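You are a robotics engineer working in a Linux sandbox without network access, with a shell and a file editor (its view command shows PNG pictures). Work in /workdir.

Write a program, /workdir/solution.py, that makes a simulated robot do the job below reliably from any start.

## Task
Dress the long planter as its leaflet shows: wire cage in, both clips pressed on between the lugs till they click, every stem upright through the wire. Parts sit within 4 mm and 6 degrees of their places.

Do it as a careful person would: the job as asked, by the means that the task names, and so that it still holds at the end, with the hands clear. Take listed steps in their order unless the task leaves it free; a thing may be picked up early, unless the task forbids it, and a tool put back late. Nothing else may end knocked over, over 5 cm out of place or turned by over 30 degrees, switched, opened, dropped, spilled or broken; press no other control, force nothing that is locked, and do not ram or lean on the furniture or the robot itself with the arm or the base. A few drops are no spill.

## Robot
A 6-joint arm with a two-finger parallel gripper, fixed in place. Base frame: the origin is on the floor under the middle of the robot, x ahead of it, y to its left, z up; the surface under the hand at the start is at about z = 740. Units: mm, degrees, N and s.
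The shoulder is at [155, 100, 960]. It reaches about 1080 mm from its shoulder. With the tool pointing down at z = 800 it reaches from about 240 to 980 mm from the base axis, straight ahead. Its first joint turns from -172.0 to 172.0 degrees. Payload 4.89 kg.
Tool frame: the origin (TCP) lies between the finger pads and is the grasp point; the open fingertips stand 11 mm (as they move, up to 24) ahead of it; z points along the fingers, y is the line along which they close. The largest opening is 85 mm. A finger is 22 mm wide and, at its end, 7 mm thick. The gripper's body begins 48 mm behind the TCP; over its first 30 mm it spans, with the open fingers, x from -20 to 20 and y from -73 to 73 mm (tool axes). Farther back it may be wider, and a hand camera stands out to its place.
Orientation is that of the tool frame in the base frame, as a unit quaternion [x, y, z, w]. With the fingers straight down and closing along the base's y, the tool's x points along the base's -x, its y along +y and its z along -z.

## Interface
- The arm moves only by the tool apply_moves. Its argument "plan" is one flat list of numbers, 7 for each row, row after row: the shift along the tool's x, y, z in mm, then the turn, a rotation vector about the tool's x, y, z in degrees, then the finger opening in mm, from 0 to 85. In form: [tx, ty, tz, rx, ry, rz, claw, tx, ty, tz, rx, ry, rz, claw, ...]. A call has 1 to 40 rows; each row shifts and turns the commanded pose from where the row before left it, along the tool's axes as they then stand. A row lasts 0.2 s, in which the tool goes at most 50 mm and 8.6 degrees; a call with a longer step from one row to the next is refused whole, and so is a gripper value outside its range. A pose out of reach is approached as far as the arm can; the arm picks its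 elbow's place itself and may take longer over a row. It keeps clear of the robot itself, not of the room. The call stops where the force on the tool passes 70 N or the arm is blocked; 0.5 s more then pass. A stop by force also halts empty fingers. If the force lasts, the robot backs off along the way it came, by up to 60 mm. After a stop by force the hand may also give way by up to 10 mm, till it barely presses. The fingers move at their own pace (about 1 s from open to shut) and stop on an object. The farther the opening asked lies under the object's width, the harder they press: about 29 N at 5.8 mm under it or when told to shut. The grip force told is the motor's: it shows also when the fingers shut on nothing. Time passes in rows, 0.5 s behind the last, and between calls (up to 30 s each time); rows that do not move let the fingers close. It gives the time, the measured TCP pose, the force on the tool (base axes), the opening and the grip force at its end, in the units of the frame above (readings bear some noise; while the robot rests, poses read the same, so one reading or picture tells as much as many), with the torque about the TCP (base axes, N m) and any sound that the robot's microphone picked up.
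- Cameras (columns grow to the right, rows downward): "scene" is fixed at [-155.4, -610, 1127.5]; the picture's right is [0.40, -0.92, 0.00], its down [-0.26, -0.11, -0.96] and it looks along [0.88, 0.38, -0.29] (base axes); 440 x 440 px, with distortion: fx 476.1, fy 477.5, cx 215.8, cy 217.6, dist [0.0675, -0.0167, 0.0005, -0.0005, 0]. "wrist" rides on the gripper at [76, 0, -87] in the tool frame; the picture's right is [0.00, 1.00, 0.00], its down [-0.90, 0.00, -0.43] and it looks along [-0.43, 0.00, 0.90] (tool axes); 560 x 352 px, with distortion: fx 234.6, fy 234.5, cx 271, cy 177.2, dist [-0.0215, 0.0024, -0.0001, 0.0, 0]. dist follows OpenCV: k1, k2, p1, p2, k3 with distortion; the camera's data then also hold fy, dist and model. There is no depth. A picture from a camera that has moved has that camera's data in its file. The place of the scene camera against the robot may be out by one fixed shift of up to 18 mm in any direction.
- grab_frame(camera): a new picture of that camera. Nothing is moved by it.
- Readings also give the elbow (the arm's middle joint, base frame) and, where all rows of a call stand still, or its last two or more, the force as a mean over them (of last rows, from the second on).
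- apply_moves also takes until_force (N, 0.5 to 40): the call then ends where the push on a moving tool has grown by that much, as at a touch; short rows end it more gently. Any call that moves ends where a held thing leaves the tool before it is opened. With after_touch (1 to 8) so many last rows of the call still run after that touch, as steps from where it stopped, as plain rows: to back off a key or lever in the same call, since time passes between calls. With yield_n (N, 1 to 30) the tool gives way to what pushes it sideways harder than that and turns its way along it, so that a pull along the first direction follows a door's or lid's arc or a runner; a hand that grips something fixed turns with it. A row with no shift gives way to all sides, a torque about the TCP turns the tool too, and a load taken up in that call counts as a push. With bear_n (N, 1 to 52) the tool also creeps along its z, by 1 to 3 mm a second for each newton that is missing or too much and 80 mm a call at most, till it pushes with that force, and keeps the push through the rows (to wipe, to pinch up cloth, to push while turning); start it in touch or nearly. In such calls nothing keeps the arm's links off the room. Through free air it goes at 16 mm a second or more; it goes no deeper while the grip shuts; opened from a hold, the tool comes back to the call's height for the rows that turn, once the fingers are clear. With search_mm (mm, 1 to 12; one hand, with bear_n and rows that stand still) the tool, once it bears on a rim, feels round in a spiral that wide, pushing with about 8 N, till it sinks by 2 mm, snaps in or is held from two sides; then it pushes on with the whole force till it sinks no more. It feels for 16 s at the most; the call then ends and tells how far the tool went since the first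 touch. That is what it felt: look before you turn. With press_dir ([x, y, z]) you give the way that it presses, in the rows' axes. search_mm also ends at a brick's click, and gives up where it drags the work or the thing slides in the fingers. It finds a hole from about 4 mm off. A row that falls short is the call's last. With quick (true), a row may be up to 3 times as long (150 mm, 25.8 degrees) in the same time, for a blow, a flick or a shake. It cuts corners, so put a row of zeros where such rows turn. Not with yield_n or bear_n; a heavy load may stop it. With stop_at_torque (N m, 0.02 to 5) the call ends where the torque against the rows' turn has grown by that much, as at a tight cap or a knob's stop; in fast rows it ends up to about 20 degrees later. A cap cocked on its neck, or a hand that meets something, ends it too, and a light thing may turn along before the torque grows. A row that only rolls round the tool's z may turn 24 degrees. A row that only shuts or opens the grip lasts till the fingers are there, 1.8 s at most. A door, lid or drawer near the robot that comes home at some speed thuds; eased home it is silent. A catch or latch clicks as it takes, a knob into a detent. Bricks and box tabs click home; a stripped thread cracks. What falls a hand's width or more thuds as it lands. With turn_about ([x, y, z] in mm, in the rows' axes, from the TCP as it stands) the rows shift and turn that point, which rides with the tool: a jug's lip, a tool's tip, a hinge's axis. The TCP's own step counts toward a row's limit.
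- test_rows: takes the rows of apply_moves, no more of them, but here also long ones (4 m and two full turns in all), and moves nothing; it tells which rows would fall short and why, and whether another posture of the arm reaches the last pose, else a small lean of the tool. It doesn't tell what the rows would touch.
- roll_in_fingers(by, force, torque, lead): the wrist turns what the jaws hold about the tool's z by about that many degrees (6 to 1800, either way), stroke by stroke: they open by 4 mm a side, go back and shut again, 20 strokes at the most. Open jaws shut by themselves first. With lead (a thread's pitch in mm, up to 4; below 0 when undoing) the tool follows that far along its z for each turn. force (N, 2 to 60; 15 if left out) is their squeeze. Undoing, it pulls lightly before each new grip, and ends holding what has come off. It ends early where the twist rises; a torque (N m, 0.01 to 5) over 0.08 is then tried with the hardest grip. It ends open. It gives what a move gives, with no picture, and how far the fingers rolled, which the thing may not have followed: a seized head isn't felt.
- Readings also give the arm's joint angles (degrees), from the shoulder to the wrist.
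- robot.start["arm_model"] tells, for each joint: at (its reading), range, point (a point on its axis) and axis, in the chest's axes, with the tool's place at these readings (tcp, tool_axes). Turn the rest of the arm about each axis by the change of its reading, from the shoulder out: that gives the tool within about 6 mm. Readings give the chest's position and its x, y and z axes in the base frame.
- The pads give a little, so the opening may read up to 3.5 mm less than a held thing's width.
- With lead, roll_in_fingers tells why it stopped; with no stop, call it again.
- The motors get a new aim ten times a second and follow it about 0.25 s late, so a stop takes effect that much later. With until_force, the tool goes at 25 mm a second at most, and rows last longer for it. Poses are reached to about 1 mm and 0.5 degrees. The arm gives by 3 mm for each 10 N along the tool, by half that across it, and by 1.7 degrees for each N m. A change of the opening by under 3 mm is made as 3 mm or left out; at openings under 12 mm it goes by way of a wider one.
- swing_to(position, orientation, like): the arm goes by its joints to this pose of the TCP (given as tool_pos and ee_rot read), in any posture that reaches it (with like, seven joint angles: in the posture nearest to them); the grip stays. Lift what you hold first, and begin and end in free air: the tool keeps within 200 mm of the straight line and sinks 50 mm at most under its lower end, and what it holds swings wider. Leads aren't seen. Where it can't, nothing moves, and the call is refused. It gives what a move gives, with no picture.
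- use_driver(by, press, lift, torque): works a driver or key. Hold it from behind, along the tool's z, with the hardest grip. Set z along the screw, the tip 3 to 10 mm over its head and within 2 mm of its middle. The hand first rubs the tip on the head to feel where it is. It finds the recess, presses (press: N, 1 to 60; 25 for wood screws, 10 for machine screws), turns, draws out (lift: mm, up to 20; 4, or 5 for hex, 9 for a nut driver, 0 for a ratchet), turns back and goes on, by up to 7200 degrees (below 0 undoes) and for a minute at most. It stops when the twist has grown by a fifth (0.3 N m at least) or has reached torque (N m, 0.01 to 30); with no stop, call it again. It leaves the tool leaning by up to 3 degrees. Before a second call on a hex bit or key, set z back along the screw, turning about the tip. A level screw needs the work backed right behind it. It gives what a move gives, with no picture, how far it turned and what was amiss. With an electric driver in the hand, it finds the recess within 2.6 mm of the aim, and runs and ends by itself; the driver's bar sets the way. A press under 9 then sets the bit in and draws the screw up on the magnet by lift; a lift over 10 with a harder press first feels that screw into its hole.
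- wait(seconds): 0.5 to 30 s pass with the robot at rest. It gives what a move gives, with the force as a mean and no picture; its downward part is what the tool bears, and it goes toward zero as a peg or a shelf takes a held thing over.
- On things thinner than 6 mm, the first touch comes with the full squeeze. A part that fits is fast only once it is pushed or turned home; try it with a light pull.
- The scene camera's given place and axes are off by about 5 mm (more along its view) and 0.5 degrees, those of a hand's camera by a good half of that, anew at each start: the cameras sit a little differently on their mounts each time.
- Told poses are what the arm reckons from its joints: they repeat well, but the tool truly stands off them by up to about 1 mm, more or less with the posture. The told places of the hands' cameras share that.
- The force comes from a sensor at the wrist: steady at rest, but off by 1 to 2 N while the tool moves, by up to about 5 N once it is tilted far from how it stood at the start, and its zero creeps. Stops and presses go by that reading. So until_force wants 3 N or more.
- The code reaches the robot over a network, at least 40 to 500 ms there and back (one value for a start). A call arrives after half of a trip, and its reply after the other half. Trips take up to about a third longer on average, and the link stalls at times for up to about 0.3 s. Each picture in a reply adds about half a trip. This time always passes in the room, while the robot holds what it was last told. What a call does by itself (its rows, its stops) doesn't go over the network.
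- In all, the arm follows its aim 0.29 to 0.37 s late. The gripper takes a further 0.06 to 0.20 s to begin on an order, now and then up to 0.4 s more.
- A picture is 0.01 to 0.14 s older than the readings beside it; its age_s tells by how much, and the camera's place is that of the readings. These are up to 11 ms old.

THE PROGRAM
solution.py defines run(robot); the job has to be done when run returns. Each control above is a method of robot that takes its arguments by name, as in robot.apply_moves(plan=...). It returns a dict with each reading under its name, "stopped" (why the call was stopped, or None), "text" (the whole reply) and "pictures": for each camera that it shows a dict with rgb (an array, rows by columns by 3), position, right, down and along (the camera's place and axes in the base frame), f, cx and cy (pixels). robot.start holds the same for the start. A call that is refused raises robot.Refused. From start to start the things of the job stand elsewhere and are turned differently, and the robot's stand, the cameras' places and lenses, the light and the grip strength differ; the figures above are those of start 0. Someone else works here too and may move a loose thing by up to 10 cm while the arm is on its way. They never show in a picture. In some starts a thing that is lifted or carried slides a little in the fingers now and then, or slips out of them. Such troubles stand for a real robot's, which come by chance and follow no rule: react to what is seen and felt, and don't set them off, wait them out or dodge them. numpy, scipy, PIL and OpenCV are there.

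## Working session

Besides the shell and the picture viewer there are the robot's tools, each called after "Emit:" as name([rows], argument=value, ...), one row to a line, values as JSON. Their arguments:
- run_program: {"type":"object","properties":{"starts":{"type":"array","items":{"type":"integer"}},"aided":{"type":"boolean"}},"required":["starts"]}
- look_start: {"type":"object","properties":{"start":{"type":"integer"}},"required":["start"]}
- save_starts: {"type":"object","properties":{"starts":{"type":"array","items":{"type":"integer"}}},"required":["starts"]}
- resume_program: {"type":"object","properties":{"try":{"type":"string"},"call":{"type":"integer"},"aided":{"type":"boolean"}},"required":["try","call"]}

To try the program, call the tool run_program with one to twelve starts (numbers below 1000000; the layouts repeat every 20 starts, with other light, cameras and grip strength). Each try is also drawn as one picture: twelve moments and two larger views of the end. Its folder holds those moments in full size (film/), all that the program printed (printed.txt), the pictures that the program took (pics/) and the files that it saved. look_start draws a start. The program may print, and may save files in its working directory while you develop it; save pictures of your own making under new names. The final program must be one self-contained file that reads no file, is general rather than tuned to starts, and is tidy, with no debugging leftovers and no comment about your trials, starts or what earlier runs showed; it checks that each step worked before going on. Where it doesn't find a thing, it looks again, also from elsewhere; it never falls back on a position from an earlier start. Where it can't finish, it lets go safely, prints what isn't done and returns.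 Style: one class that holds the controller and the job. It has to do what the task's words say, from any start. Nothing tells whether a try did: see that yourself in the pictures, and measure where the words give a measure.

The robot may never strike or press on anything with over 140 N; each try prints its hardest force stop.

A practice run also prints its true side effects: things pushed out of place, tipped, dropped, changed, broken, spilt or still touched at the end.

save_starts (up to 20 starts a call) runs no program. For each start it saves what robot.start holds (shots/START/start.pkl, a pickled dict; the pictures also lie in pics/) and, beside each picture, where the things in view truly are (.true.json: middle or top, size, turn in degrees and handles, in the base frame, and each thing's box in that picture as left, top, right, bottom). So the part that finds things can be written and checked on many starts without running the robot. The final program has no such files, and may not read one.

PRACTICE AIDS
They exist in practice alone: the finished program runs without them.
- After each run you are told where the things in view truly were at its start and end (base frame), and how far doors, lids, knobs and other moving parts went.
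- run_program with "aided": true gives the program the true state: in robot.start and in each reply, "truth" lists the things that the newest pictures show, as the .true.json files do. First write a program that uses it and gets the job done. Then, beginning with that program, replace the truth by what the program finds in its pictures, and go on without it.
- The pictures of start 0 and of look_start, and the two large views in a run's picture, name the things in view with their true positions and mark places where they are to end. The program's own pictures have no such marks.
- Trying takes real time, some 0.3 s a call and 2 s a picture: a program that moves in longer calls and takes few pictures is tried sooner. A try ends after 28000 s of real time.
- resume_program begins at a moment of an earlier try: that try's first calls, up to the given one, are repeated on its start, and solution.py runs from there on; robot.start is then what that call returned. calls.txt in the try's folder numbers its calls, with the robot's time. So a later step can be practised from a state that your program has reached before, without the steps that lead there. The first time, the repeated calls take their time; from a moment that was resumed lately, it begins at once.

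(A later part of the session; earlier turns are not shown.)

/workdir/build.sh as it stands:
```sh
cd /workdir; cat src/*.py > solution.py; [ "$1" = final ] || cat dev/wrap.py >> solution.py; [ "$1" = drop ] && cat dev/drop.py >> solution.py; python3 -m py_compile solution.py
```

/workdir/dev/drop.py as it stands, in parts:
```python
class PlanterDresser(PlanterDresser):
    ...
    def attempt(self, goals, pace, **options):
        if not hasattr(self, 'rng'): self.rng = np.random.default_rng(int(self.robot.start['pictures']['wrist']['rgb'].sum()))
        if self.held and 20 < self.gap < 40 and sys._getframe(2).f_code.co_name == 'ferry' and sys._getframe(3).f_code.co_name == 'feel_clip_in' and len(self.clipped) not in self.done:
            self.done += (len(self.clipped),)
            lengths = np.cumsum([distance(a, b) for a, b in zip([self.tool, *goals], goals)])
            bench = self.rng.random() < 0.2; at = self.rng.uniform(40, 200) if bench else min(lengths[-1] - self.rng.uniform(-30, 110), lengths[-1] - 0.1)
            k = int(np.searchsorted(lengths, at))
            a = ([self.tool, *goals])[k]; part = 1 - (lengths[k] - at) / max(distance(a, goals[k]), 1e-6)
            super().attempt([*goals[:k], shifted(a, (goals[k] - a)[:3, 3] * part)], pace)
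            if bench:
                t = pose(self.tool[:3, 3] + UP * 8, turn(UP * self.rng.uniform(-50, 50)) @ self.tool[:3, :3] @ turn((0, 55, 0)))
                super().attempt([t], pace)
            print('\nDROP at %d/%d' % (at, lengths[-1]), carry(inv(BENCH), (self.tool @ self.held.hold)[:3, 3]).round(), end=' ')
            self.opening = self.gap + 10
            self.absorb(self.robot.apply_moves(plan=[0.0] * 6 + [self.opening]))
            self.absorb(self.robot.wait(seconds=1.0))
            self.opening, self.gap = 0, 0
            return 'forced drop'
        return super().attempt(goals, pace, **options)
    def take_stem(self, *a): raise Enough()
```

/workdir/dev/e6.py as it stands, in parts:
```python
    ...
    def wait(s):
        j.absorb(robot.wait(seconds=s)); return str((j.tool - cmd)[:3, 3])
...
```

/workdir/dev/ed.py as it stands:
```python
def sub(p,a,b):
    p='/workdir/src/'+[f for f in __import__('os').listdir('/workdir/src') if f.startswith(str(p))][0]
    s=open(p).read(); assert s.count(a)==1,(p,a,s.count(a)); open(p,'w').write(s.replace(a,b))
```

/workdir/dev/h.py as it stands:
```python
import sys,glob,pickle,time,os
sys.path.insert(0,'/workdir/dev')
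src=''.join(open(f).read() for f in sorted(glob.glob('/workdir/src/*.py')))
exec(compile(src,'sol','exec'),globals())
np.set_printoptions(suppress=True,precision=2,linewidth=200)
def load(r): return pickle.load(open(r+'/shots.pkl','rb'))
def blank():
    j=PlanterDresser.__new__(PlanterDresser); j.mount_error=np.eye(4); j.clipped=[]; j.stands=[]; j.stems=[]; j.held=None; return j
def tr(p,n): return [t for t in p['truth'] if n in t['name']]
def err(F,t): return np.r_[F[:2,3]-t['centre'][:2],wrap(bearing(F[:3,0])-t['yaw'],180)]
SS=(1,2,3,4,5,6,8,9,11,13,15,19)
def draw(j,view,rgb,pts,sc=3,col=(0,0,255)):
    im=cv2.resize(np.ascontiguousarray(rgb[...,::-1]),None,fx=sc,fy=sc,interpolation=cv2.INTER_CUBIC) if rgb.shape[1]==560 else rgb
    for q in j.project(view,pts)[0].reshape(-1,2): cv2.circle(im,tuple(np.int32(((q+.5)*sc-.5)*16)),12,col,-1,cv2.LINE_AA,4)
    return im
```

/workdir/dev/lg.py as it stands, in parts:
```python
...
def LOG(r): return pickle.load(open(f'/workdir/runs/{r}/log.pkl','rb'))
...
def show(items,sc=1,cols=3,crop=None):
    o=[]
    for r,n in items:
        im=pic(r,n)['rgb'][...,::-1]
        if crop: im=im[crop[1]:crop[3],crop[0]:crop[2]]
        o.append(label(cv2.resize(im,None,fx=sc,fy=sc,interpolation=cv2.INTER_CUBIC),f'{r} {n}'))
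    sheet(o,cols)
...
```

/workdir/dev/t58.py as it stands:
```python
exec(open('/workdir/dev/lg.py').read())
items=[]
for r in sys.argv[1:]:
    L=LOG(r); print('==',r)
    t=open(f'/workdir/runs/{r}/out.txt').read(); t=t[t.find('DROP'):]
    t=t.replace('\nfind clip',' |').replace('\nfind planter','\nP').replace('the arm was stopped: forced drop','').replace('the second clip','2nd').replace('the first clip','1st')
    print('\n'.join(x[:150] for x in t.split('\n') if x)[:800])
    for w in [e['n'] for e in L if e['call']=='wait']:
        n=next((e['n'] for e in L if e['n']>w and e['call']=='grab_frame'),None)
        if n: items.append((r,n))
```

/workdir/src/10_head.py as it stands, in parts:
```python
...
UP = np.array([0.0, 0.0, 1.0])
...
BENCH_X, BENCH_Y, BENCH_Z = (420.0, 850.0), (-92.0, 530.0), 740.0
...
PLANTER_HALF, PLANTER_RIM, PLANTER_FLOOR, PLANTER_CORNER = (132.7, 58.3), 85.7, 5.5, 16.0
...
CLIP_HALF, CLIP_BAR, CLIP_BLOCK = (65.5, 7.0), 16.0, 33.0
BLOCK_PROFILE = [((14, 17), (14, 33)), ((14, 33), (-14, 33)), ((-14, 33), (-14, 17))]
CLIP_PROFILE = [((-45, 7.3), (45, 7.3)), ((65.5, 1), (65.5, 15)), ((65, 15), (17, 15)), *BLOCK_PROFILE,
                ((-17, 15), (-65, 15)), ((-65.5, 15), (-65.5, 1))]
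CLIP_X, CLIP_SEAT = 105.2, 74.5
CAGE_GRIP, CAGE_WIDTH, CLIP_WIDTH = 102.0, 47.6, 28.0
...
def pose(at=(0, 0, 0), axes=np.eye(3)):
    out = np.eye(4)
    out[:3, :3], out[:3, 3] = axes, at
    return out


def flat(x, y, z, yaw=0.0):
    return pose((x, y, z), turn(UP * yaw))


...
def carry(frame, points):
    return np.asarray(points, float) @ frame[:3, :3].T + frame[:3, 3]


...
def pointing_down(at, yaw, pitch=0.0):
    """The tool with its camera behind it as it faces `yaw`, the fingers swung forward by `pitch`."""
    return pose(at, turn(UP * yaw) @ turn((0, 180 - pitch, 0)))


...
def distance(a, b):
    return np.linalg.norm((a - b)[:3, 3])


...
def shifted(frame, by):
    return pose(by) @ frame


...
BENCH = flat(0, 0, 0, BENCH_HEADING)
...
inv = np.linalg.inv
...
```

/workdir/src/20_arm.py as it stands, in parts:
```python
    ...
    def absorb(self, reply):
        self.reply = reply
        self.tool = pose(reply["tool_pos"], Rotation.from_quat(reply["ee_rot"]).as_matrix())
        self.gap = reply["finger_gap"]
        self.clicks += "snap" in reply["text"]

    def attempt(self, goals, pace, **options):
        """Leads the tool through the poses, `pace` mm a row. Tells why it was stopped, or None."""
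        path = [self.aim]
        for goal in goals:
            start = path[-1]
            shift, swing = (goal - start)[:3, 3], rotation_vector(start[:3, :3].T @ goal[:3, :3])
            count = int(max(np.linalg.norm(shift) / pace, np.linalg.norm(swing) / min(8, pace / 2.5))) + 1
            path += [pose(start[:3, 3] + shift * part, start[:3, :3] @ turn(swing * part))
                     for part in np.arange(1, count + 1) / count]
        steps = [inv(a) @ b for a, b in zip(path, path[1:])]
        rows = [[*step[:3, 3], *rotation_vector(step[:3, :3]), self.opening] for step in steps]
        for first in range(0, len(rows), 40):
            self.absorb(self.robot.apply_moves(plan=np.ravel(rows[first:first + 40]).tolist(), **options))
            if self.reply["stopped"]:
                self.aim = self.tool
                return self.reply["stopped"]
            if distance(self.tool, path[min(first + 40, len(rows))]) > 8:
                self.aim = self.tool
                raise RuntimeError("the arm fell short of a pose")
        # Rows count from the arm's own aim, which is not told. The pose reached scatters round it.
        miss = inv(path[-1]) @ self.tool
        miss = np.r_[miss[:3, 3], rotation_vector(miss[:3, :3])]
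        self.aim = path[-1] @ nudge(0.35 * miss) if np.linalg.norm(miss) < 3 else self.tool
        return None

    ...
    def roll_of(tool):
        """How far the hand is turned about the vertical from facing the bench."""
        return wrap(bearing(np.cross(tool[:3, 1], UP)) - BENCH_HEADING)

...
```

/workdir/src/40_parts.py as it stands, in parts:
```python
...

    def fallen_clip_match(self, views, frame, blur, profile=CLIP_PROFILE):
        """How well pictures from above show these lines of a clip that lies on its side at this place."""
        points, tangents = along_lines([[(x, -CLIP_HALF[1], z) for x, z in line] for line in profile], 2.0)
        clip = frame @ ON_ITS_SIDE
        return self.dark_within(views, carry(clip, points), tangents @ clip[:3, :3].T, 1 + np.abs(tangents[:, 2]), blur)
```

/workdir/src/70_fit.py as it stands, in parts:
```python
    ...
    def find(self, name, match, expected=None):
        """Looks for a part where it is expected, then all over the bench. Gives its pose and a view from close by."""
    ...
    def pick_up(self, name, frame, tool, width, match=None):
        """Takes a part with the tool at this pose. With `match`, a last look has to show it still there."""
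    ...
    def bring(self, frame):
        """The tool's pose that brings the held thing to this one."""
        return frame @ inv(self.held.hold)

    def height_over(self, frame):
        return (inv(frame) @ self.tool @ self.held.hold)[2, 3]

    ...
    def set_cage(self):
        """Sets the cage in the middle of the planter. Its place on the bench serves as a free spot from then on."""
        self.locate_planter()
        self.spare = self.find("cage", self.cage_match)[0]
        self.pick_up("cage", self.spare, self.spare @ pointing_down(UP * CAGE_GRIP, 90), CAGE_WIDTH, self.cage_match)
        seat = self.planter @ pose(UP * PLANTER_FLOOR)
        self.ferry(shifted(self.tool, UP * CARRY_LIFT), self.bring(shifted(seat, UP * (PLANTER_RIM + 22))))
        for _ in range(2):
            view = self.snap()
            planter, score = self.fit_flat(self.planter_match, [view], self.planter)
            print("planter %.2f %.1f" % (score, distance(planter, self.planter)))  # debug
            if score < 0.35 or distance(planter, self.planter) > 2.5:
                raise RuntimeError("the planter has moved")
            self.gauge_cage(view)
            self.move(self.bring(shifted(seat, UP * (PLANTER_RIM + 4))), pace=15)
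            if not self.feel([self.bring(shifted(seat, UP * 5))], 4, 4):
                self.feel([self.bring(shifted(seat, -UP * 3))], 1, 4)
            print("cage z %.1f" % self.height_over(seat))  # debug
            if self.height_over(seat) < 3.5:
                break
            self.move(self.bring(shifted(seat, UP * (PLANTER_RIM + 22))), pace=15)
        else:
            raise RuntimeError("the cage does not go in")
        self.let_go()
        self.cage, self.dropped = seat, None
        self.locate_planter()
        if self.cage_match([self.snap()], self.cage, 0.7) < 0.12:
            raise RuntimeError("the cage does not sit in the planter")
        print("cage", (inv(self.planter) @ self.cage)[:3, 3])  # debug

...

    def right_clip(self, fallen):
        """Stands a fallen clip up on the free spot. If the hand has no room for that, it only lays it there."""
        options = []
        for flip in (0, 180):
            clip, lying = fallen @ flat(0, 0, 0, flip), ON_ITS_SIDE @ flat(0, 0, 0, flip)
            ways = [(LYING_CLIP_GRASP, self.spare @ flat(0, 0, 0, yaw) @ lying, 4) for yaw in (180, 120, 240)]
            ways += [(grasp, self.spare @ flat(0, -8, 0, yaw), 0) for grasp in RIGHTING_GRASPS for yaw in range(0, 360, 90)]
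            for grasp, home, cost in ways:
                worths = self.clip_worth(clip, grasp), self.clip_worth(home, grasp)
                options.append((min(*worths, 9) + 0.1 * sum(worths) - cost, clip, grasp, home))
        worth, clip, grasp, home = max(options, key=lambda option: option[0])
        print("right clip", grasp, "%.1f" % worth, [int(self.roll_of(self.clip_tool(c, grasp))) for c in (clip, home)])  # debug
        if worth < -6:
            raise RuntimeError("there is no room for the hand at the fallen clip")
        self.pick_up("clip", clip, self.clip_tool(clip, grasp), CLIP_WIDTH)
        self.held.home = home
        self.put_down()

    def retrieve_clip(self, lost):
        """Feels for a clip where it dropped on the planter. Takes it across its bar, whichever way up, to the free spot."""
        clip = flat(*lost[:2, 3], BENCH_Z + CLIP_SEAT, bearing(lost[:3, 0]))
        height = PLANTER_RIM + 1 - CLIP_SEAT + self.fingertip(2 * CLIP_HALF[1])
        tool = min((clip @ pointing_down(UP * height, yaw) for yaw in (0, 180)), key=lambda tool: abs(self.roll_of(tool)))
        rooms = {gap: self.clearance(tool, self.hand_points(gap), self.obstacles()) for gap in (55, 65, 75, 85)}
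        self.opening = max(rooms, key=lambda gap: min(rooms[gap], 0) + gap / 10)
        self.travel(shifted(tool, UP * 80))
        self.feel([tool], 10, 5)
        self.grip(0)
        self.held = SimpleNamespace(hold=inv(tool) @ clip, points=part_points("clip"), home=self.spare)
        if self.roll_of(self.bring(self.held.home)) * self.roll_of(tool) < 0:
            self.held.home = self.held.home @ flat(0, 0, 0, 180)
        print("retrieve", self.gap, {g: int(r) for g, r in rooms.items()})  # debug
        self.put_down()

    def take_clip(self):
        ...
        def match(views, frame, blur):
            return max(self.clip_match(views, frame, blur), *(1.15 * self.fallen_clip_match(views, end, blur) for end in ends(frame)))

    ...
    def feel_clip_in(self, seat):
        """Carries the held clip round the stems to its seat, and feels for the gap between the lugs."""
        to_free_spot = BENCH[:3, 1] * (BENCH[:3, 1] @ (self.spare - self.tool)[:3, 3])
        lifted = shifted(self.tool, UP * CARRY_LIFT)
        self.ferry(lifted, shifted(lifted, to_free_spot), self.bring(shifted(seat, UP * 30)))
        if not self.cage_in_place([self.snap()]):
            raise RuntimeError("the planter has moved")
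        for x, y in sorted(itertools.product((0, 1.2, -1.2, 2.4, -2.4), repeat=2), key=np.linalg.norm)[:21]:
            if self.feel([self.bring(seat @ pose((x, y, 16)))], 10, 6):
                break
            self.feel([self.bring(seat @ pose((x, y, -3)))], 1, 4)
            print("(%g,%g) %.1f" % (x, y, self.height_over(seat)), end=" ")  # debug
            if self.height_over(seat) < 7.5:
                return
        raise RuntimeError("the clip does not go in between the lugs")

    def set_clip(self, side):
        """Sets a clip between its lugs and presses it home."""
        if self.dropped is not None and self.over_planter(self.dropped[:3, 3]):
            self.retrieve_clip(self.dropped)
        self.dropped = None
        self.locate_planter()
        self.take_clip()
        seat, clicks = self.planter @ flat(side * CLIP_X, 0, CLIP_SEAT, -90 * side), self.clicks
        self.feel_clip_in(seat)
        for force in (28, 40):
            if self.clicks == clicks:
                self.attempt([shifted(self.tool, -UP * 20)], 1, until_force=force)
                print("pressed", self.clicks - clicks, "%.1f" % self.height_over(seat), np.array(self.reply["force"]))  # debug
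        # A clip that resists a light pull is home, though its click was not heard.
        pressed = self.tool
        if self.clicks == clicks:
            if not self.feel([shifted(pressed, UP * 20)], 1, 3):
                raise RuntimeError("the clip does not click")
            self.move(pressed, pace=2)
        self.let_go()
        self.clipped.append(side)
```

```bash
cd /workdir; sed -i 's/\[:800\]/[:900]/' dev/t58.py; python3 dev/t58.py 030_start7{4,5,6,7,9} 030_start8{0,1,2}
```

```text
== 030_start74
DROP at 518/533 [659. 134. 851.] 1st: 
retrieve 14.0 {55: 8, 65: 10, 75: 13, 85: 15}
P 0.74 0.1 | 0.62 2.1
[0.52 0.7 0.71] (0,0) 1.2 pressed 1 -2.8 [1.2 0.6 3.8]
P 0.72 0.1 | 0.62 3.4
DROP at 466/561 [623. 295. 863.] 2nd: 
P 0.72 0.1 | 0.55 2.4
right clip (45, 24.5, -2.8) 10.2 [79, 0] | 0.64 1.0
[0.45 0.5 0.58] (0,0) 12.7 (0,1.2) 12.8 (0,-1.2) 3.4 pressed 1 -1.7 [-4.9 -1.8  4.4]
P 0.79 0.3
CAP
== 030_start75
DROP at 538/554 [651. 130. 848.] 1st: 
retrieve 14.0 {55: 8, 65: 10, 75: 13, 85: 16}
P 0.73 0.4 | 0.61 1.8
[0.55 0.5 0.71] (0,0) 7.1 1st: the arm fell short of a pose
P 0.72 8.6 | 0.60 1.0
[0.54 0.1 0.81] (0,0) 0.5 pressed 1 -0.8 [-2.4  2.5  2.2]
P 0.71 0.5 | 0.60 3.9
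DROP at 535/535 [646. 324. 845.] 2nd: 
retrieve 0.0 {55: 8, 65: 11, 75: 9, 85: 7}
P 0.69 0.2 | 0.28 5.6 | 0.12 10.6 | 0.32 4.1 | 0.22 7.9 | 0.06 6.0 | 0.27 7.5 | 0.25 12.1 | 0.32 2.3 | 0.29 6.9 | 0.48 8.5
2nd: the clip has moved
P 0.69 0.1 | 0.13 11.0 | 0.06 5.6 | 0.20 4.8 | 0.04 10.8 | 0.19 13.4 | 0.32 4.3 | 0.45 9.2
2nd: the clip has moved
P 0.69 0.1 | 0.31 2.6 | 0.22 9.5 | 0.06 5.0 | 0.19 5.5 | 0.29 6.2 | 0.22 7.9 | 0.32 4.1 | 0.48 8.4
2nd: the clip has moved
CAP
== 030_start76
DROP at 510/572 [623. 145. 858.] 1st: 
retrieve 14.0 {55: 8, 65: 10, 75: 13, 85: 16}
P 0.79 0.2 | 0.76 1.4
[0.65 0.6 0.60] (0,0) 4.2 pressed 1 3.0 [-0.5  3.2 -1.5]
P 0.76 0.5 | 0.67 5.7
DROP at 423/504 [612. 282. 867.] 2nd: 
retrieve 0.0 {55: 8, 65: 10, 75: 13, 85: 17}
P 0.76 0.3 | 0.59 4.3
right clip (90, 30.0, 4.0) 6.7 [36, -116] | 0.82 1.6
right clip (-60, 28.0, 0.3) 10.6 [65, -86]
2nd: the fingers missed the clip
P 0.76 0.2 | 0.83 0.5
right clip (-60, 28.0, 0.3) 10.4 [78, -86] | 0.65 1.2
[0.62 0.8 0.32] (0,0) 9.2 (0,1.2) 9.3 (0,-1.2) 14.7 (1.2,0) 13.4 (-1.2,0) 9.5 (1.2,1.2) 9.3 (1.2,-1.2) 13.9 (-1.2,1.2) 9.4 2nd: the clip does not go i
P 0.77 0.4 | 0.66 1.4
[0.62 0.6 0.36] (0,0) 0.7 pressed 1 -0.6 [1.  0.6 4.1]
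P 0.86 1.2
CAP
== 030_start77
DROP at 569/578 [684. 136. 847.] 1st: 
retrieve 14.0 {55: 8, 65: 10, 75: 14, 85: 18}
P 0.78 0.3 | 0.69 2.1
[0.56 0.5 0.82] (0,0) 0.4 pressed 1 -0.7 [-1.9  3.3  4. ]
P 0.77 0.4 | 0.65 4.7
DROP at 45/583 [438.  -7. 807.] 2nd: 
P 0.76 0.2 | 0.19 10.2 | 0.64 4.3
right clip (-60, 28.0, 0.3) 9.4 [-5, -90] | 0.57 1.9
2nd: the clip has moved
P 0.76 0.3 | 0.55 1.7
2nd: the clip has moved
P 0.76 0.1 | 0.56 4.3
2nd: the clip has moved
P 0.77 0.2 | 0.56 1.4
2nd: the clip has moved
P 0.76 0.4 | 0.57 1.7
2nd: the clip has moved
Not done: 2nd; finding the planter; all stems.
== 030_start79
DROP at 499/540 [639. 132. 850.] 1st: 
retrieve 30.9 {55: 10, 65: 10, 75: 13, 85: 15}
P 0.78 0.3 | 0.68 4.3
[0.61 0.5 0.74] (0,0) 1.1 pressed 1 -1.5 [0.2 0.  0.9]
P 0.76 0.2 | 0.17 7.5 | 0.67 1.5
right clip (90, 30.0, 4.0) 6.7 [0, 119] | 0.19 18.1 | 0.57 3.8
right clip (-60, 28.0, 0.3) 10.6 [-59, 89] | 0.59 1.2
2nd: the clip has moved
P 0.78 0.3 | 0.59 1.1
2nd: the clip has moved
P 0.76 0.2 | 0.60 1.0
2nd: the clip has moved
P 0.76 0.3 | 0.60 1.1
2nd: the clip has moved
P 0.77 0.3 | 0.59 1.3
2nd: the clip has moved
P 0.76 0.2 | 0.59 1.5
2nd: the clip has moved
Not done: 2nd; finding the planter; all stems.
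== 030_start80
DROP at 552/552 [670. 129. 844.] 1st: 
retrieve 14.1 {55: 8, 65: 10, 75: 14, 85: 12}
P 0.74 0.3 | 0.63 2.2
[0.61 0.8 0.74] (0,0) 9.0 (0,1.2) 4.4 pressed 1 -2.5 [-3.   2.   2.2]
P 0.73 0.1 | 0.62 5.5
DROP at 595/596 [722. 333. 845.] 2nd: 
retrieve 14.1 {55: 8, 65: 10, 75: 14, 85: 19}
P 0.73 0.2 | 0.63 1.7
[0.51 0.6 0.56] (0,0) 6.1 2nd: the arm fell short of a pose
P 0.44 5.6
P 0.71 3.4 | 0.59 1.3
right clip (90, 30.0, 4.0) 6.7 [-2, 119] | 0.40 2.4 | 0.34 7.5 | 0.35 1.6 | 0.05 9.6 | 0.09 6.2 | 0.06 8.5 | 0.41 2.2 | 0.33 5.1 | 0.33 8.9 | 0.39 4.1
2nd: the clip is not to be found
P 0.72 0.3 | 0.40 2.7 | 0.31 5.4 | 0.40 3.7 | 0.05 8.3 | 0.10 8.8 | 0.10 22.2 | 0.41 1.6 | 0.33 2.5 | 0.33 4.8 | 0.41 4.3 | 0.35 20.2
CAP
== 030_start81
DROP at 486/583 [634. 142. 866.] 1st: 
P 0.64 0.2 | 0.55 4.1
[0.42 0.3 0.63] (0,0) 10.8 (0,1.2) 1.2 pressed 1 0.1 [ 0.9 -0.7  2. ]
P 0.65 0.3 | 0.17 10.3 | 0.51 1.8
right clip (90, 30.0, 4.0) 6.8 [-17, -111] | 0.67 0.4
right clip (-60, 28.0, 0.3) 10.5 [70, 98] | 0.57 1.2
DROP at 109/330 [515. 258. 797.] 2nd: 
P 0.65 0.0 | 0.67 1.5
right clip (45, 24.5, -2.8) 10.3 [-75, 8] | 0.53 0.6
[0.39 1.2 0.45] (0,0) 10.5 (0,1.2) 12.7 (0,-1.2) 1.0 pressed 1 -0.3 [-5.2  1.2  2.9]
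P 0.72 0.1
CAP
== 030_start82
DROP at 129/553 [427. 361. 783.] 1st: 
P 0.75 0.2 | 0.67 2.6
[0.56 0.8 0.73] (0,0) 1.2 pressed 1 -0.5 [0.3 2.  3.5]
P 0.73 0.1 | 0.74 2.8
right clip (90, 30.0, 4.0) 6.8 [25, 109] | 0.51 7.5
right clip (-60, 28.0, 0.3) 10.5 [-69, -100] | 0.69 1.4
DROP at 286/356 [636. 314. 854.] 2nd: 
retrieve 13.9 {55: 8, 65: 10, 75: 13, 85: 16}
P 0.74 0.1 | 0.64 0.6
[0.50 1.2 0.46] (0,0) 10.7 (0,1.2) 11.8 (0,-1.2) 1.1 pressed 1 -1.4 [-2.5 -0.2  1. ]
P 0.85 1.1
CAP
```

```bash
cd /workdir; python3 dev/lg.py d 030_start75 82 88 clip| cut -c1-230;  python3 dev/lg.py d 030_start75 122 131 clip| cut -c1-230; python3 dev/lg.py d 030_start80 125 131 clip | cut -c1-230; python3 dev/lg.py d 030_start79 118 131 clip | cut -c1-200; cat > dev/t59.py <<'E'
exec(open('/workdir/dev/lg.py').read())
def nxt(r,a,key): return next(e['n'] for e in LOG(r) if e['n']>a and e['call']=='grab_frame' and key in e['where'])
items=[]
r='030_start75'; w=[e['n'] for e in LOG(r) if e['call']=='wait'][1]; items.append((r,nxt(r,w,'locate_pl')))
for r in ('030_start77','030_start79'):
    ns=[e['n'] for e in LOG(r) if e['call']=='grab_frame' and 'pick_up' in e['where']]; items+=[(r,ns[-1]-2),(r,ns[-1])]
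r='030_start80'; items.append((r,nxt(r,155,'snap<look<find<take')))
show(items,1.6,3,(120,20,440,240))
E
python3 dev/t59.py
```

```text
 82 ferry<feel_clip_in<set_clip<<lambda><p uvz  666.1  130.4  887.1 r -85 s 20 F[ 0  0 -1] g28.0   [667 124 861] y-129 t0
 83 snap<feel_clip_in<set_clip<<lambda><pe [667 124 861] y-129 t0
 84 feel<feel_clip_in<set_clip<<lambda><pe uvz  665.9  130.5  873.6 r -84 s 20 F[ 0  0 -1] g28.0   [667 124 848] y-129 t0
 85 feel<feel_clip_in<set_clip<<lambda><pe uvz  664.9  130.0  864.1 r -85 s 20 F[-1  0  0] g28.0 stopped in row 12: the force on the tool changed by as much   [665 124 839] y-129 t0
 86 set_clip<<lambda><persist<dress        uvz  664.8  129.3  856.3 r -85 s 20 F[-7  6 24] g28.0  heard: snap [665 123 831] y-130 t0
 87 ferry<put_down<persist<dress           uvz  499.4  231.5  790.9 r  -2 s 20 F[ 0  0 -1] g28.0  heard: pop [506 232 764] y-48 t5
 88 grip<persist<dress                     uvz  499.4  231.6  790.9 r  -2 s 20 F[ 0  0 -1] g42.8   [508 231 756] y-47 t0
122 let_go<put_down<persist<dress          uvz  645.4  309.7  966.4 r  89 s 20 F[-1  0  0] g14.8   [668 115 831] y-129 t0
123 travel<retrieve_clip<set_clip<<lambda> uvz  646.2  324.8  929.9 r  -1 s  0 F[0 0 0] g85.2   [668 115 831] y-129 t0
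124 feel<retrieve_clip<set_clip<<lambda><p uvz  646.3  324.7  849.9 r  -1 s  0 F[0 0 0] g85.2   [668 115 831] y-129 t0
125 grip<retrieve_clip<set_clip<<lambda><p uvz  646.2  324.7  849.8 r  -1 s  0 F[0 0 0] g0.0   [668 115 831] y-129 t0
126 grip<let_go<put_down<retrieve_clip<set uvz  646.2  324.7  849.8 r  -1 s  0 F[0 0 0] g14.8   [668 115 831] y-129 t0
127 let_go<put_down<retrieve_clip<set_clip uvz  646.0  324.6  874.7 r  -1 s  0 F[-1  0 -1] g14.8   [668 115 831] y-129 t0
128 let_go<put_down<retrieve_clip<set_clip uvz  645.7  324.7  929.8 r  -1 s  0 F[-1  0  0] g14.8   [668 115 831] y-129 t0
129 travel<look<find<locate_planter<set_cl uvz  709.5  218.9  989.5 r  -0 s 14 F[-1 -1  0] g14.8   [668 115 831] y-129 t0
130 snap<look<find<locate_planter<set_clip [668 115 831] y-129 t0
131 travel<look<overviews<sightings<find<t uvz  571.8  219.6 1197.3 r   0 s  2 F[-1  0  0] g14.8   [668 115 831] y-129 t0
125 grip<pick_up<take_clip<set_clip<<lambd uvz  502.4  205.8  782.5 r  -1 s 20 F[0 0 0] g28.1   [668 129 831] y31 t0
126 ferry<feel_clip_in<set_clip<<lambda><p uvz  719.1  327.8  886.2 r  76 s 20 F[ 0  0 -2] g28.1   [668 129 831] y31 t0
127 snap<feel_clip_in<set_clip<<lambda><pe [668 129 831] y31 t0
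128 feel<feel_clip_in<set_clip<<lambda><pe uvz  719.0  327.4  872.6 r  76 s 20 F[ 0  0 -1] g28.1   [668 129 831] y31 t0
129 feel<feel_clip_in<set_clip<<lambda><pe uvz  718.7  327.0  863.1 r  76 s 20 F[-1  0 -1] g28.1 stopped in row 13: the force on the tool changed by as much   [668 129 831] y31 t0
130 set_clip<<lambda><persist<dress        uvz  718.3  327.1  854.7 r  76 s 20 F[-8  3 22] g28.1  heard: snap [668 129 831] y31 t0
131 ferry<put_down<persist<dress           uvz  502.7  208.4  792.1 r  -1 s 20 F[1 0 0] g28.1  heard: pop [671 142 831] y31 t0
118 grip<let_go<put_down<right_clip<take_c uvz  482.0  236.7  779.0 r  90 s 60 F[-1  0 -1] g43.2   [482 217 753] y-135 t3
119 let_go<put_down<right_clip<take_clip<s uvz  482.2  258.0  790.9 r  90 s 60 F[-1  0  0] g43.2   [482 217 753] y-135 t3
120 let_go<put_down<right_clip<take_clip<s uvz  481.8  258.0  846.6 r  90 s 60 F[ 0  0 -1] g43.2   [482 217 753] y-135 t3
121 travel<look<overviews<sightings<find<t uvz  571.2  219.6 1198.0 r  -0 s  2 F[0 0 0] g43.2   [482 217 753] y-135 t3
122 snap<look<overviews<sightings<find<tak [482 217 753] y-135 t3
123 travel<look<find<take_clip<set_clip<<l uvz  533.6  218.5  988.0 r  -0 s 14 F[0 1 1] g43.2   [482 217 753] y-135 t3
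124 snap<look<find<take_clip<set_clip<<lam [482 217 753] y-135 t3
125 travel<pick_up<take_clip<set_clip<<lam uvz  481.5  224.7  862.4 r -89 s 20 F[-1  0  0] g45.9   [482 217 753] y-135 t3
126 snap<pick_up<take_clip<set_clip<<lambd [482 217 753] y-135 t3
127 travel<look<find<locate_planter<set_cl uvz  705.3  222.4  988.4 r  -0 s 14 F[0 1 0] g45.9   [482 217 753] y-135 t3
128 snap<look<find<locate_planter<set_clip [482 217 753] y-135 t3
129 travel<look<overviews<sightings<find<t uvz  571.1  219.4 1197.8 r  -0 s  2 F[-1  0  0] g45.9   [482 217 753] y-135 t3
130 snap<look<overviews<sightings<find<tak [482 217 753] y-135 t3
131 travel<look<find<take_clip<set_clip<<l uvz  534.1  218.6  987.4 r  -0 s 14 F[-1  2  1] g45.9   [482 217 753] y-135 t3
```

View /workdir/v/a.png

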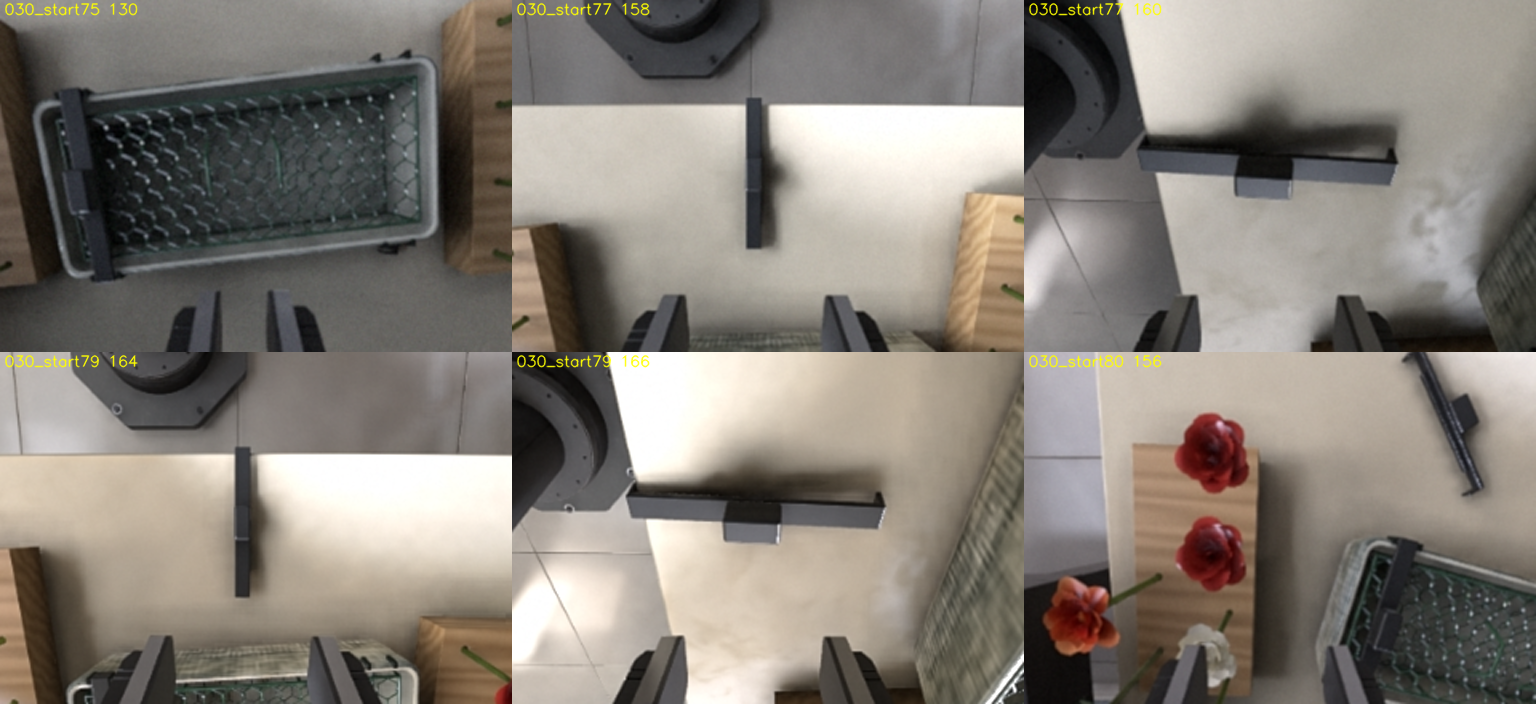

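```bash
cd /workdir; cat > /tmp/e.py <<'E'
exec(open('/workdir/dev/ed.py').read())
sub(20,'''            if distance(self.tool, path[min(first + 40, len(rows))]) > 8:''','''            if distance(self.tool, path[min(first + 40, len(rows))]) > max(8, options.get("until_force", 0)):''')
sub(70,'self.attempt([shifted(self.tool, -UP * 20)], 1, until_force=force)','self.attempt([shifted(self.tool, -UP * (self.height_over(seat) + 22))], 1, until_force=force)')
sub(70,'self.bring(shifted(seat, UP * 30)))','self.bring(shifted(seat, UP * 24)))')
sub(70,'''    def right_clip(self, fallen):''','''    def clip_spot(self, yaw):
        """The free spot, far enough from the bench's edge for a clip that is turned any way."""
        depth = carry(inv(BENCH), self.spare[:3, 3])[0] - BENCH_X[0]
        return shifted(self.spare, BENCH[:3, 0] * (CLIP_HALF[0] + 20 - depth)) @ flat(0, 0, 0, yaw)

    def right_clip(self, fallen):''')
sub(70,'self.spare @ flat(0, 0, 0, yaw) @ lying','self.clip_spot(yaw) @ lying')
sub(70,'(grasp, self.spare @ flat(0, -8, 0, yaw), 0)','(grasp, self.clip_spot(yaw), 0)')
sub(70,'''home=self.spare)
        if self.roll_of(self.bring(self.held.home)) * self.roll_of(tool) < 0:
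            self.held.home = self.held.home @ flat(0, 0, 0, 180)
''','''home=None)
        self.held.home = min(map(self.clip_spot, (0, 180)), key=lambda spot: abs(self.roll_of(self.bring(spot)) - self.roll_of(tool)))
''')
sub(70,'1.15 * self.fallen_clip_match','1.3 * self.fallen_clip_match')
sub(40,'profile=CLIP_PROFILE):','profile=BAR_PROFILE + 2 * BLOCK_PROFILE):')
sub(10,'''CLIP_PROFILE = [((-45, 7.3), (45, 7.3)), ((65.5, 1), (65.5, 15)), ((65, 15), (17, 15)), *BLOCK_PROFILE,
                ((-17, 15), (-65, 15)), ((-65.5, 15), (-65.5, 1))]''','''BAR_PROFILE = [((-45, 7.3), (45, 7.3)), ((65.5, 1), (65.5, 15)), ((65, 15), (17, 15)), ((-17, 15), (-65, 15)),
               ((-65.5, 15), (-65.5, 1))]''')
E
python3 /tmp/e.py; sh build.sh drop; python3 - <<'E'
import glob,re,numpy as np
# first-touch heights and press results in all natural runs
h=[];p=[]
for f in glob.glob('/workdir/runs/0*/out.txt'):
    for l in open(f):
        m=re.search(r'\) (-?[\d.]+) pressed (\d) (-?[\d.]+)',l)
        if m: h.append(float(m.group(1))); p.append(int(m.group(2)))
h=np.array(h); print(len(h),np.histogram(h,bins=np.arange(-2,9))[0],np.bincount(p))
E
```

```text
129 [ 0  1 46 46  7  7 11  7  3  1] [  1 128]
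```

```bash
cd /workdir; cat > /tmp/e.py <<'E'
exec(open('/workdir/dev/ed.py').read())
sub(70,'''        self.spare = self.find("cage", self.cage_match)[0]
        self.pick_up("cage", self.spare, self.spare @ pointing_down(UP * CAGE_GRIP, 90), CAGE_WIDTH, self.cage_match)
        seat = self.planter @ pose(UP * PLANTER_FLOOR)
''','''        seat, tried = self.planter @ pose(UP * PLANTER_FLOOR), self.dropped is not None or self.cage is not None
        cage = self.find("cage", self.cage_match, seat if tried else None)[0]
        self.spare = self.spare if tried else cage
        self.pick_up("cage", cage, cage @ pointing_down(UP * CAGE_GRIP, 90), CAGE_WIDTH, self.cage_match)
''')
s=open('/workdir/dev/drop.py').read()
s=s.replace("        return super().attempt(goals, pace, **options)\n","""        if self.held and 40 < self.gap and sys._getframe(2).f_code.co_name == 'ferry' and sys._getframe(3).f_code.co_name == 'set_cage' and 'c' not in self.done:
            self.done += ('c',)
            lengths = np.cumsum([distance(a, b) for a, b in zip([self.tool, *goals], goals)])
            at = min(lengths[-1] * self.rng.uniform(0.1, 1.7), lengths[-1] - 0.1)
            k = int(np.searchsorted(lengths, at))
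            a = ([self.tool, *goals])[k]; part = 1 - (lengths[k] - at) / max(distance(a, goals[k]), 1e-6)
            super().attempt([*goals[:k], shifted(a, (goals[k] - a)[:3, 3] * part)], pace)
            print('\\nDROP cage at %d/%d' % (at, lengths[-1]), carry(inv(BENCH), (self.tool @ self.held.hold)[:3, 3]).round(), end=' ')
            self.opening = self.gap + 14
            self.absorb(self.robot.apply_moves(plan=[0.0] * 6 + [self.opening]))
            self.absorb(self.robot.wait(seconds=1.0))
            self.opening, self.gap = 0, 0
            return 'forced drop'
        return super().attempt(goals, pace, **options)
""")
s=s.replace("and len(self.clipped) not in self.done:","and len(self.clipped) == 1 and 1 not in self.done:")
open('/workdir/dev/drop.py','w').write(s)
E
python3 /tmp/e.py; sed -i 's/^CAP = .*/CAP = 200/' dev/wrap.py; sh build.sh drop; python3 dev/lg.py d 030_start74 18 34 cage | cut -c1-200
```

```text
 18 snap<look<overviews<sightings<find<set [506 218 790] y-134 t0
 19 travel<look<find<set_cage<persist<dres uvz  558.0  219.6  977.7 r   0 s 14 F[ 0 -1  1] g85.3   [506 218 790] y-134 t0
 20 snap<look<find<set_cage<persist<dress  [506 218 790] y-134 t0
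 21 travel<pick_up<set_cage<persist<dress  uvz  505.9  219.3  921.9 r   1 s  0 F[0 0 0] g66.4   [506 218 790] y-134 t0
 22 snap<pick_up<set_cage<persist<dress    [506 218 790] y-134 t0
 23 feel<pick_up<set_cage<persist<dress    uvz  505.4  219.0  842.5 r   1 s  0 F[0 0 1] g66.4   [506 218 790] y-134 t0
 24 grip<pick_up<set_cage<persist<dress    uvz  505.3  218.9  842.6 r   1 s  0 F[0 0 2] g47.2   [506 219 790] y-134 t0
 25 ferry<set_cage<persist<dress           uvz  683.5  232.6  956.2 r  -7 s  0 F[0 0 0] g47.2   [684 232 904] y-142 t0
 26 snap<set_cage<persist<dress            [684 232 904] y-142 t0
 27 set_cage<persist<dress                 uvz  683.6  232.4  937.0 r  -7 s  0 F[0 0 0] g47.2   [684 233 884] y-142 t0
 28 feel<set_cage<persist<dress            uvz  683.7  233.1  850.9 r  -7 s  0 F[0 0 0] g47.2   [684 233 798] y-142 t0
 29 feel<set_cage<persist<dress            uvz  683.6  233.1  848.4 r  -7 s  0 F[1 0 1] g47.2 stopped in row 6: the force on the tool changed by as much a  [684 233 796] y-142 t0
 30 grip<let_go<set_cage<persist<dress     uvz  683.6  233.1  848.5 r  -7 s  0 F[0 0 1] g62.4   [684 233 796] y-142 t0
 31 let_go<set_cage<persist<dress          uvz  683.6  233.1  873.4 r  -7 s  0 F[1 0 0] g62.4   [684 233 796] y-142 t0
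 32 let_go<set_cage<persist<dress          uvz  683.6  233.1  928.6 r  -7 s  0 F[0 0 0] g62.4   [684 233 796] y-142 t0
 33 travel<look<find<locate_planter<set_ca uvz  736.4  232.9  984.0 r  -0 s 14 F[ 0 -1  0] g62.4   [684 233 796] y-142 t0
 34 snap<look<find<locate_planter<set_cage [684 233 796] y-142 t0
```

```bash
cd /workdir && cat build.sh && wc -l src/*.py && cat dev/drop.py && grep -n "CAP" dev/wrap.py && ls runs | tail -5
```

```text
cd /workdir; cat src/*.py > solution.py; [ "$1" = final ] || cat dev/wrap.py >> solution.py; [ "$1" = drop ] && cat dev/drop.py >> solution.py; python3 -m py_compile solution.py
  234 src/10_head.py
  198 src/20_arm.py
  115 src/30_camera.py
  109 src/40_parts.py
  220 src/50_stems.py
  101 src/55_stray.py
  115 src/60_plan.py
  236 src/70_fit.py
  226 src/80_plant.py
   65 src/90_run.py
 1619 total

class PlanterDresser(PlanterDresser):
    done = ()
    def attempt(self, goals, pace, **options):
        if not hasattr(self, 'rng'): self.rng = np.random.default_rng(int(self.robot.start['pictures']['wrist']['rgb'].sum()))
        if self.held and 20 < self.gap < 40 and sys._getframe(2).f_code.co_name == 'ferry' and sys._getframe(3).f_code.co_name == 'feel_clip_in' and len(self.clipped) == 1 and 1 not in self.done:
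            self.done += (len(self.clipped),)
            lengths = np.cumsum([distance(a, b) for a, b in zip([self.tool, *goals], goals)])
            bench = self.rng.random() < 0.2; at = self.rng.uniform(40, 200) if bench else min(lengths[-1] - self.rng.uniform(-30, 110), lengths[-1] - 0.1)
            k = int(np.searchsorted(lengths, at))
            a = ([self.tool, *goals])[k]; part = 1 - (lengths[k] - at) / max(distance(a, goals[k]), 1e-6)
            super().attempt([*goals[:k], shifted(a, (goals[k] - a)[:3, 3] * part)], pace)
            if bench:
                t = pose(self.tool[:3, 3] + UP * 8, turn(UP * self.rng.uniform(-50, 50)) @ self.tool[:3, :3] @ turn((0, 55, 0)))
                super().attempt([t], pace)
            print('\nDROP at %d/%d' % (at, lengths[-1]), carry(inv(BENCH), (self.tool @ self.held.hold)[:3, 3]).round(), end=' ')
            self.opening = self.gap + 10
            self.absorb(self.robot.apply_moves(plan=[0.0] * 6 + [self.opening]))
            self.absorb(self.robot.wait(seconds=1.0))
            self.opening, self.gap = 0, 0
            return 'forced drop'
        if self.held and 40 < self.gap and sys._getframe(2).f_code.co_name == 'ferry' and sys._getframe(3).f_code.co_name == 'set_cage' and 'c' not in self.done:
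            self.done += ('c',)
            lengths = np.cumsum([distance(a, b) for a, b in zip([self.tool, *goals], goals)])
            at = min(lengths[-1] * self.rng.uniform(0.1, 1.7), lengths[-1] - 0.1)
            k = int(np.searchsorted(lengths, at))
            a = ([self.tool, *goals])[k]; part = 1 - (lengths[k] - at) / max(distance(a, goals[k]), 1e-6)
            super().attempt([*goals[:k], shifted(a, (goals[k] - a)[:3, 3] * part)], pace)
            print('\nDROP cage at %d/%d' % (at, lengths[-1]), carry(inv(BENCH), (self.tool @ self.held.hold)[:3, 3]).round(), end=' ')
            self.opening = self.gap + 14
            self.absorb(self.robot.apply_moves(plan=[0.0] * 6 + [self.opening]))
            self.absorb(self.robot.wait(seconds=1.0))
            self.opening, self.gap = 0, 0
            return 'forced drop'
        return super().attempt(goals, pace, **options)
    def take_stem(self, *a): raise Enough()
4:CAP = 200
11:            if len(s.log) >= CAP or time.time() - s.t0 > 2700: raise Enough()
28:    except Enough: print('CAP')
030_start77
030_start79
030_start80
030_start81
030_start82
```

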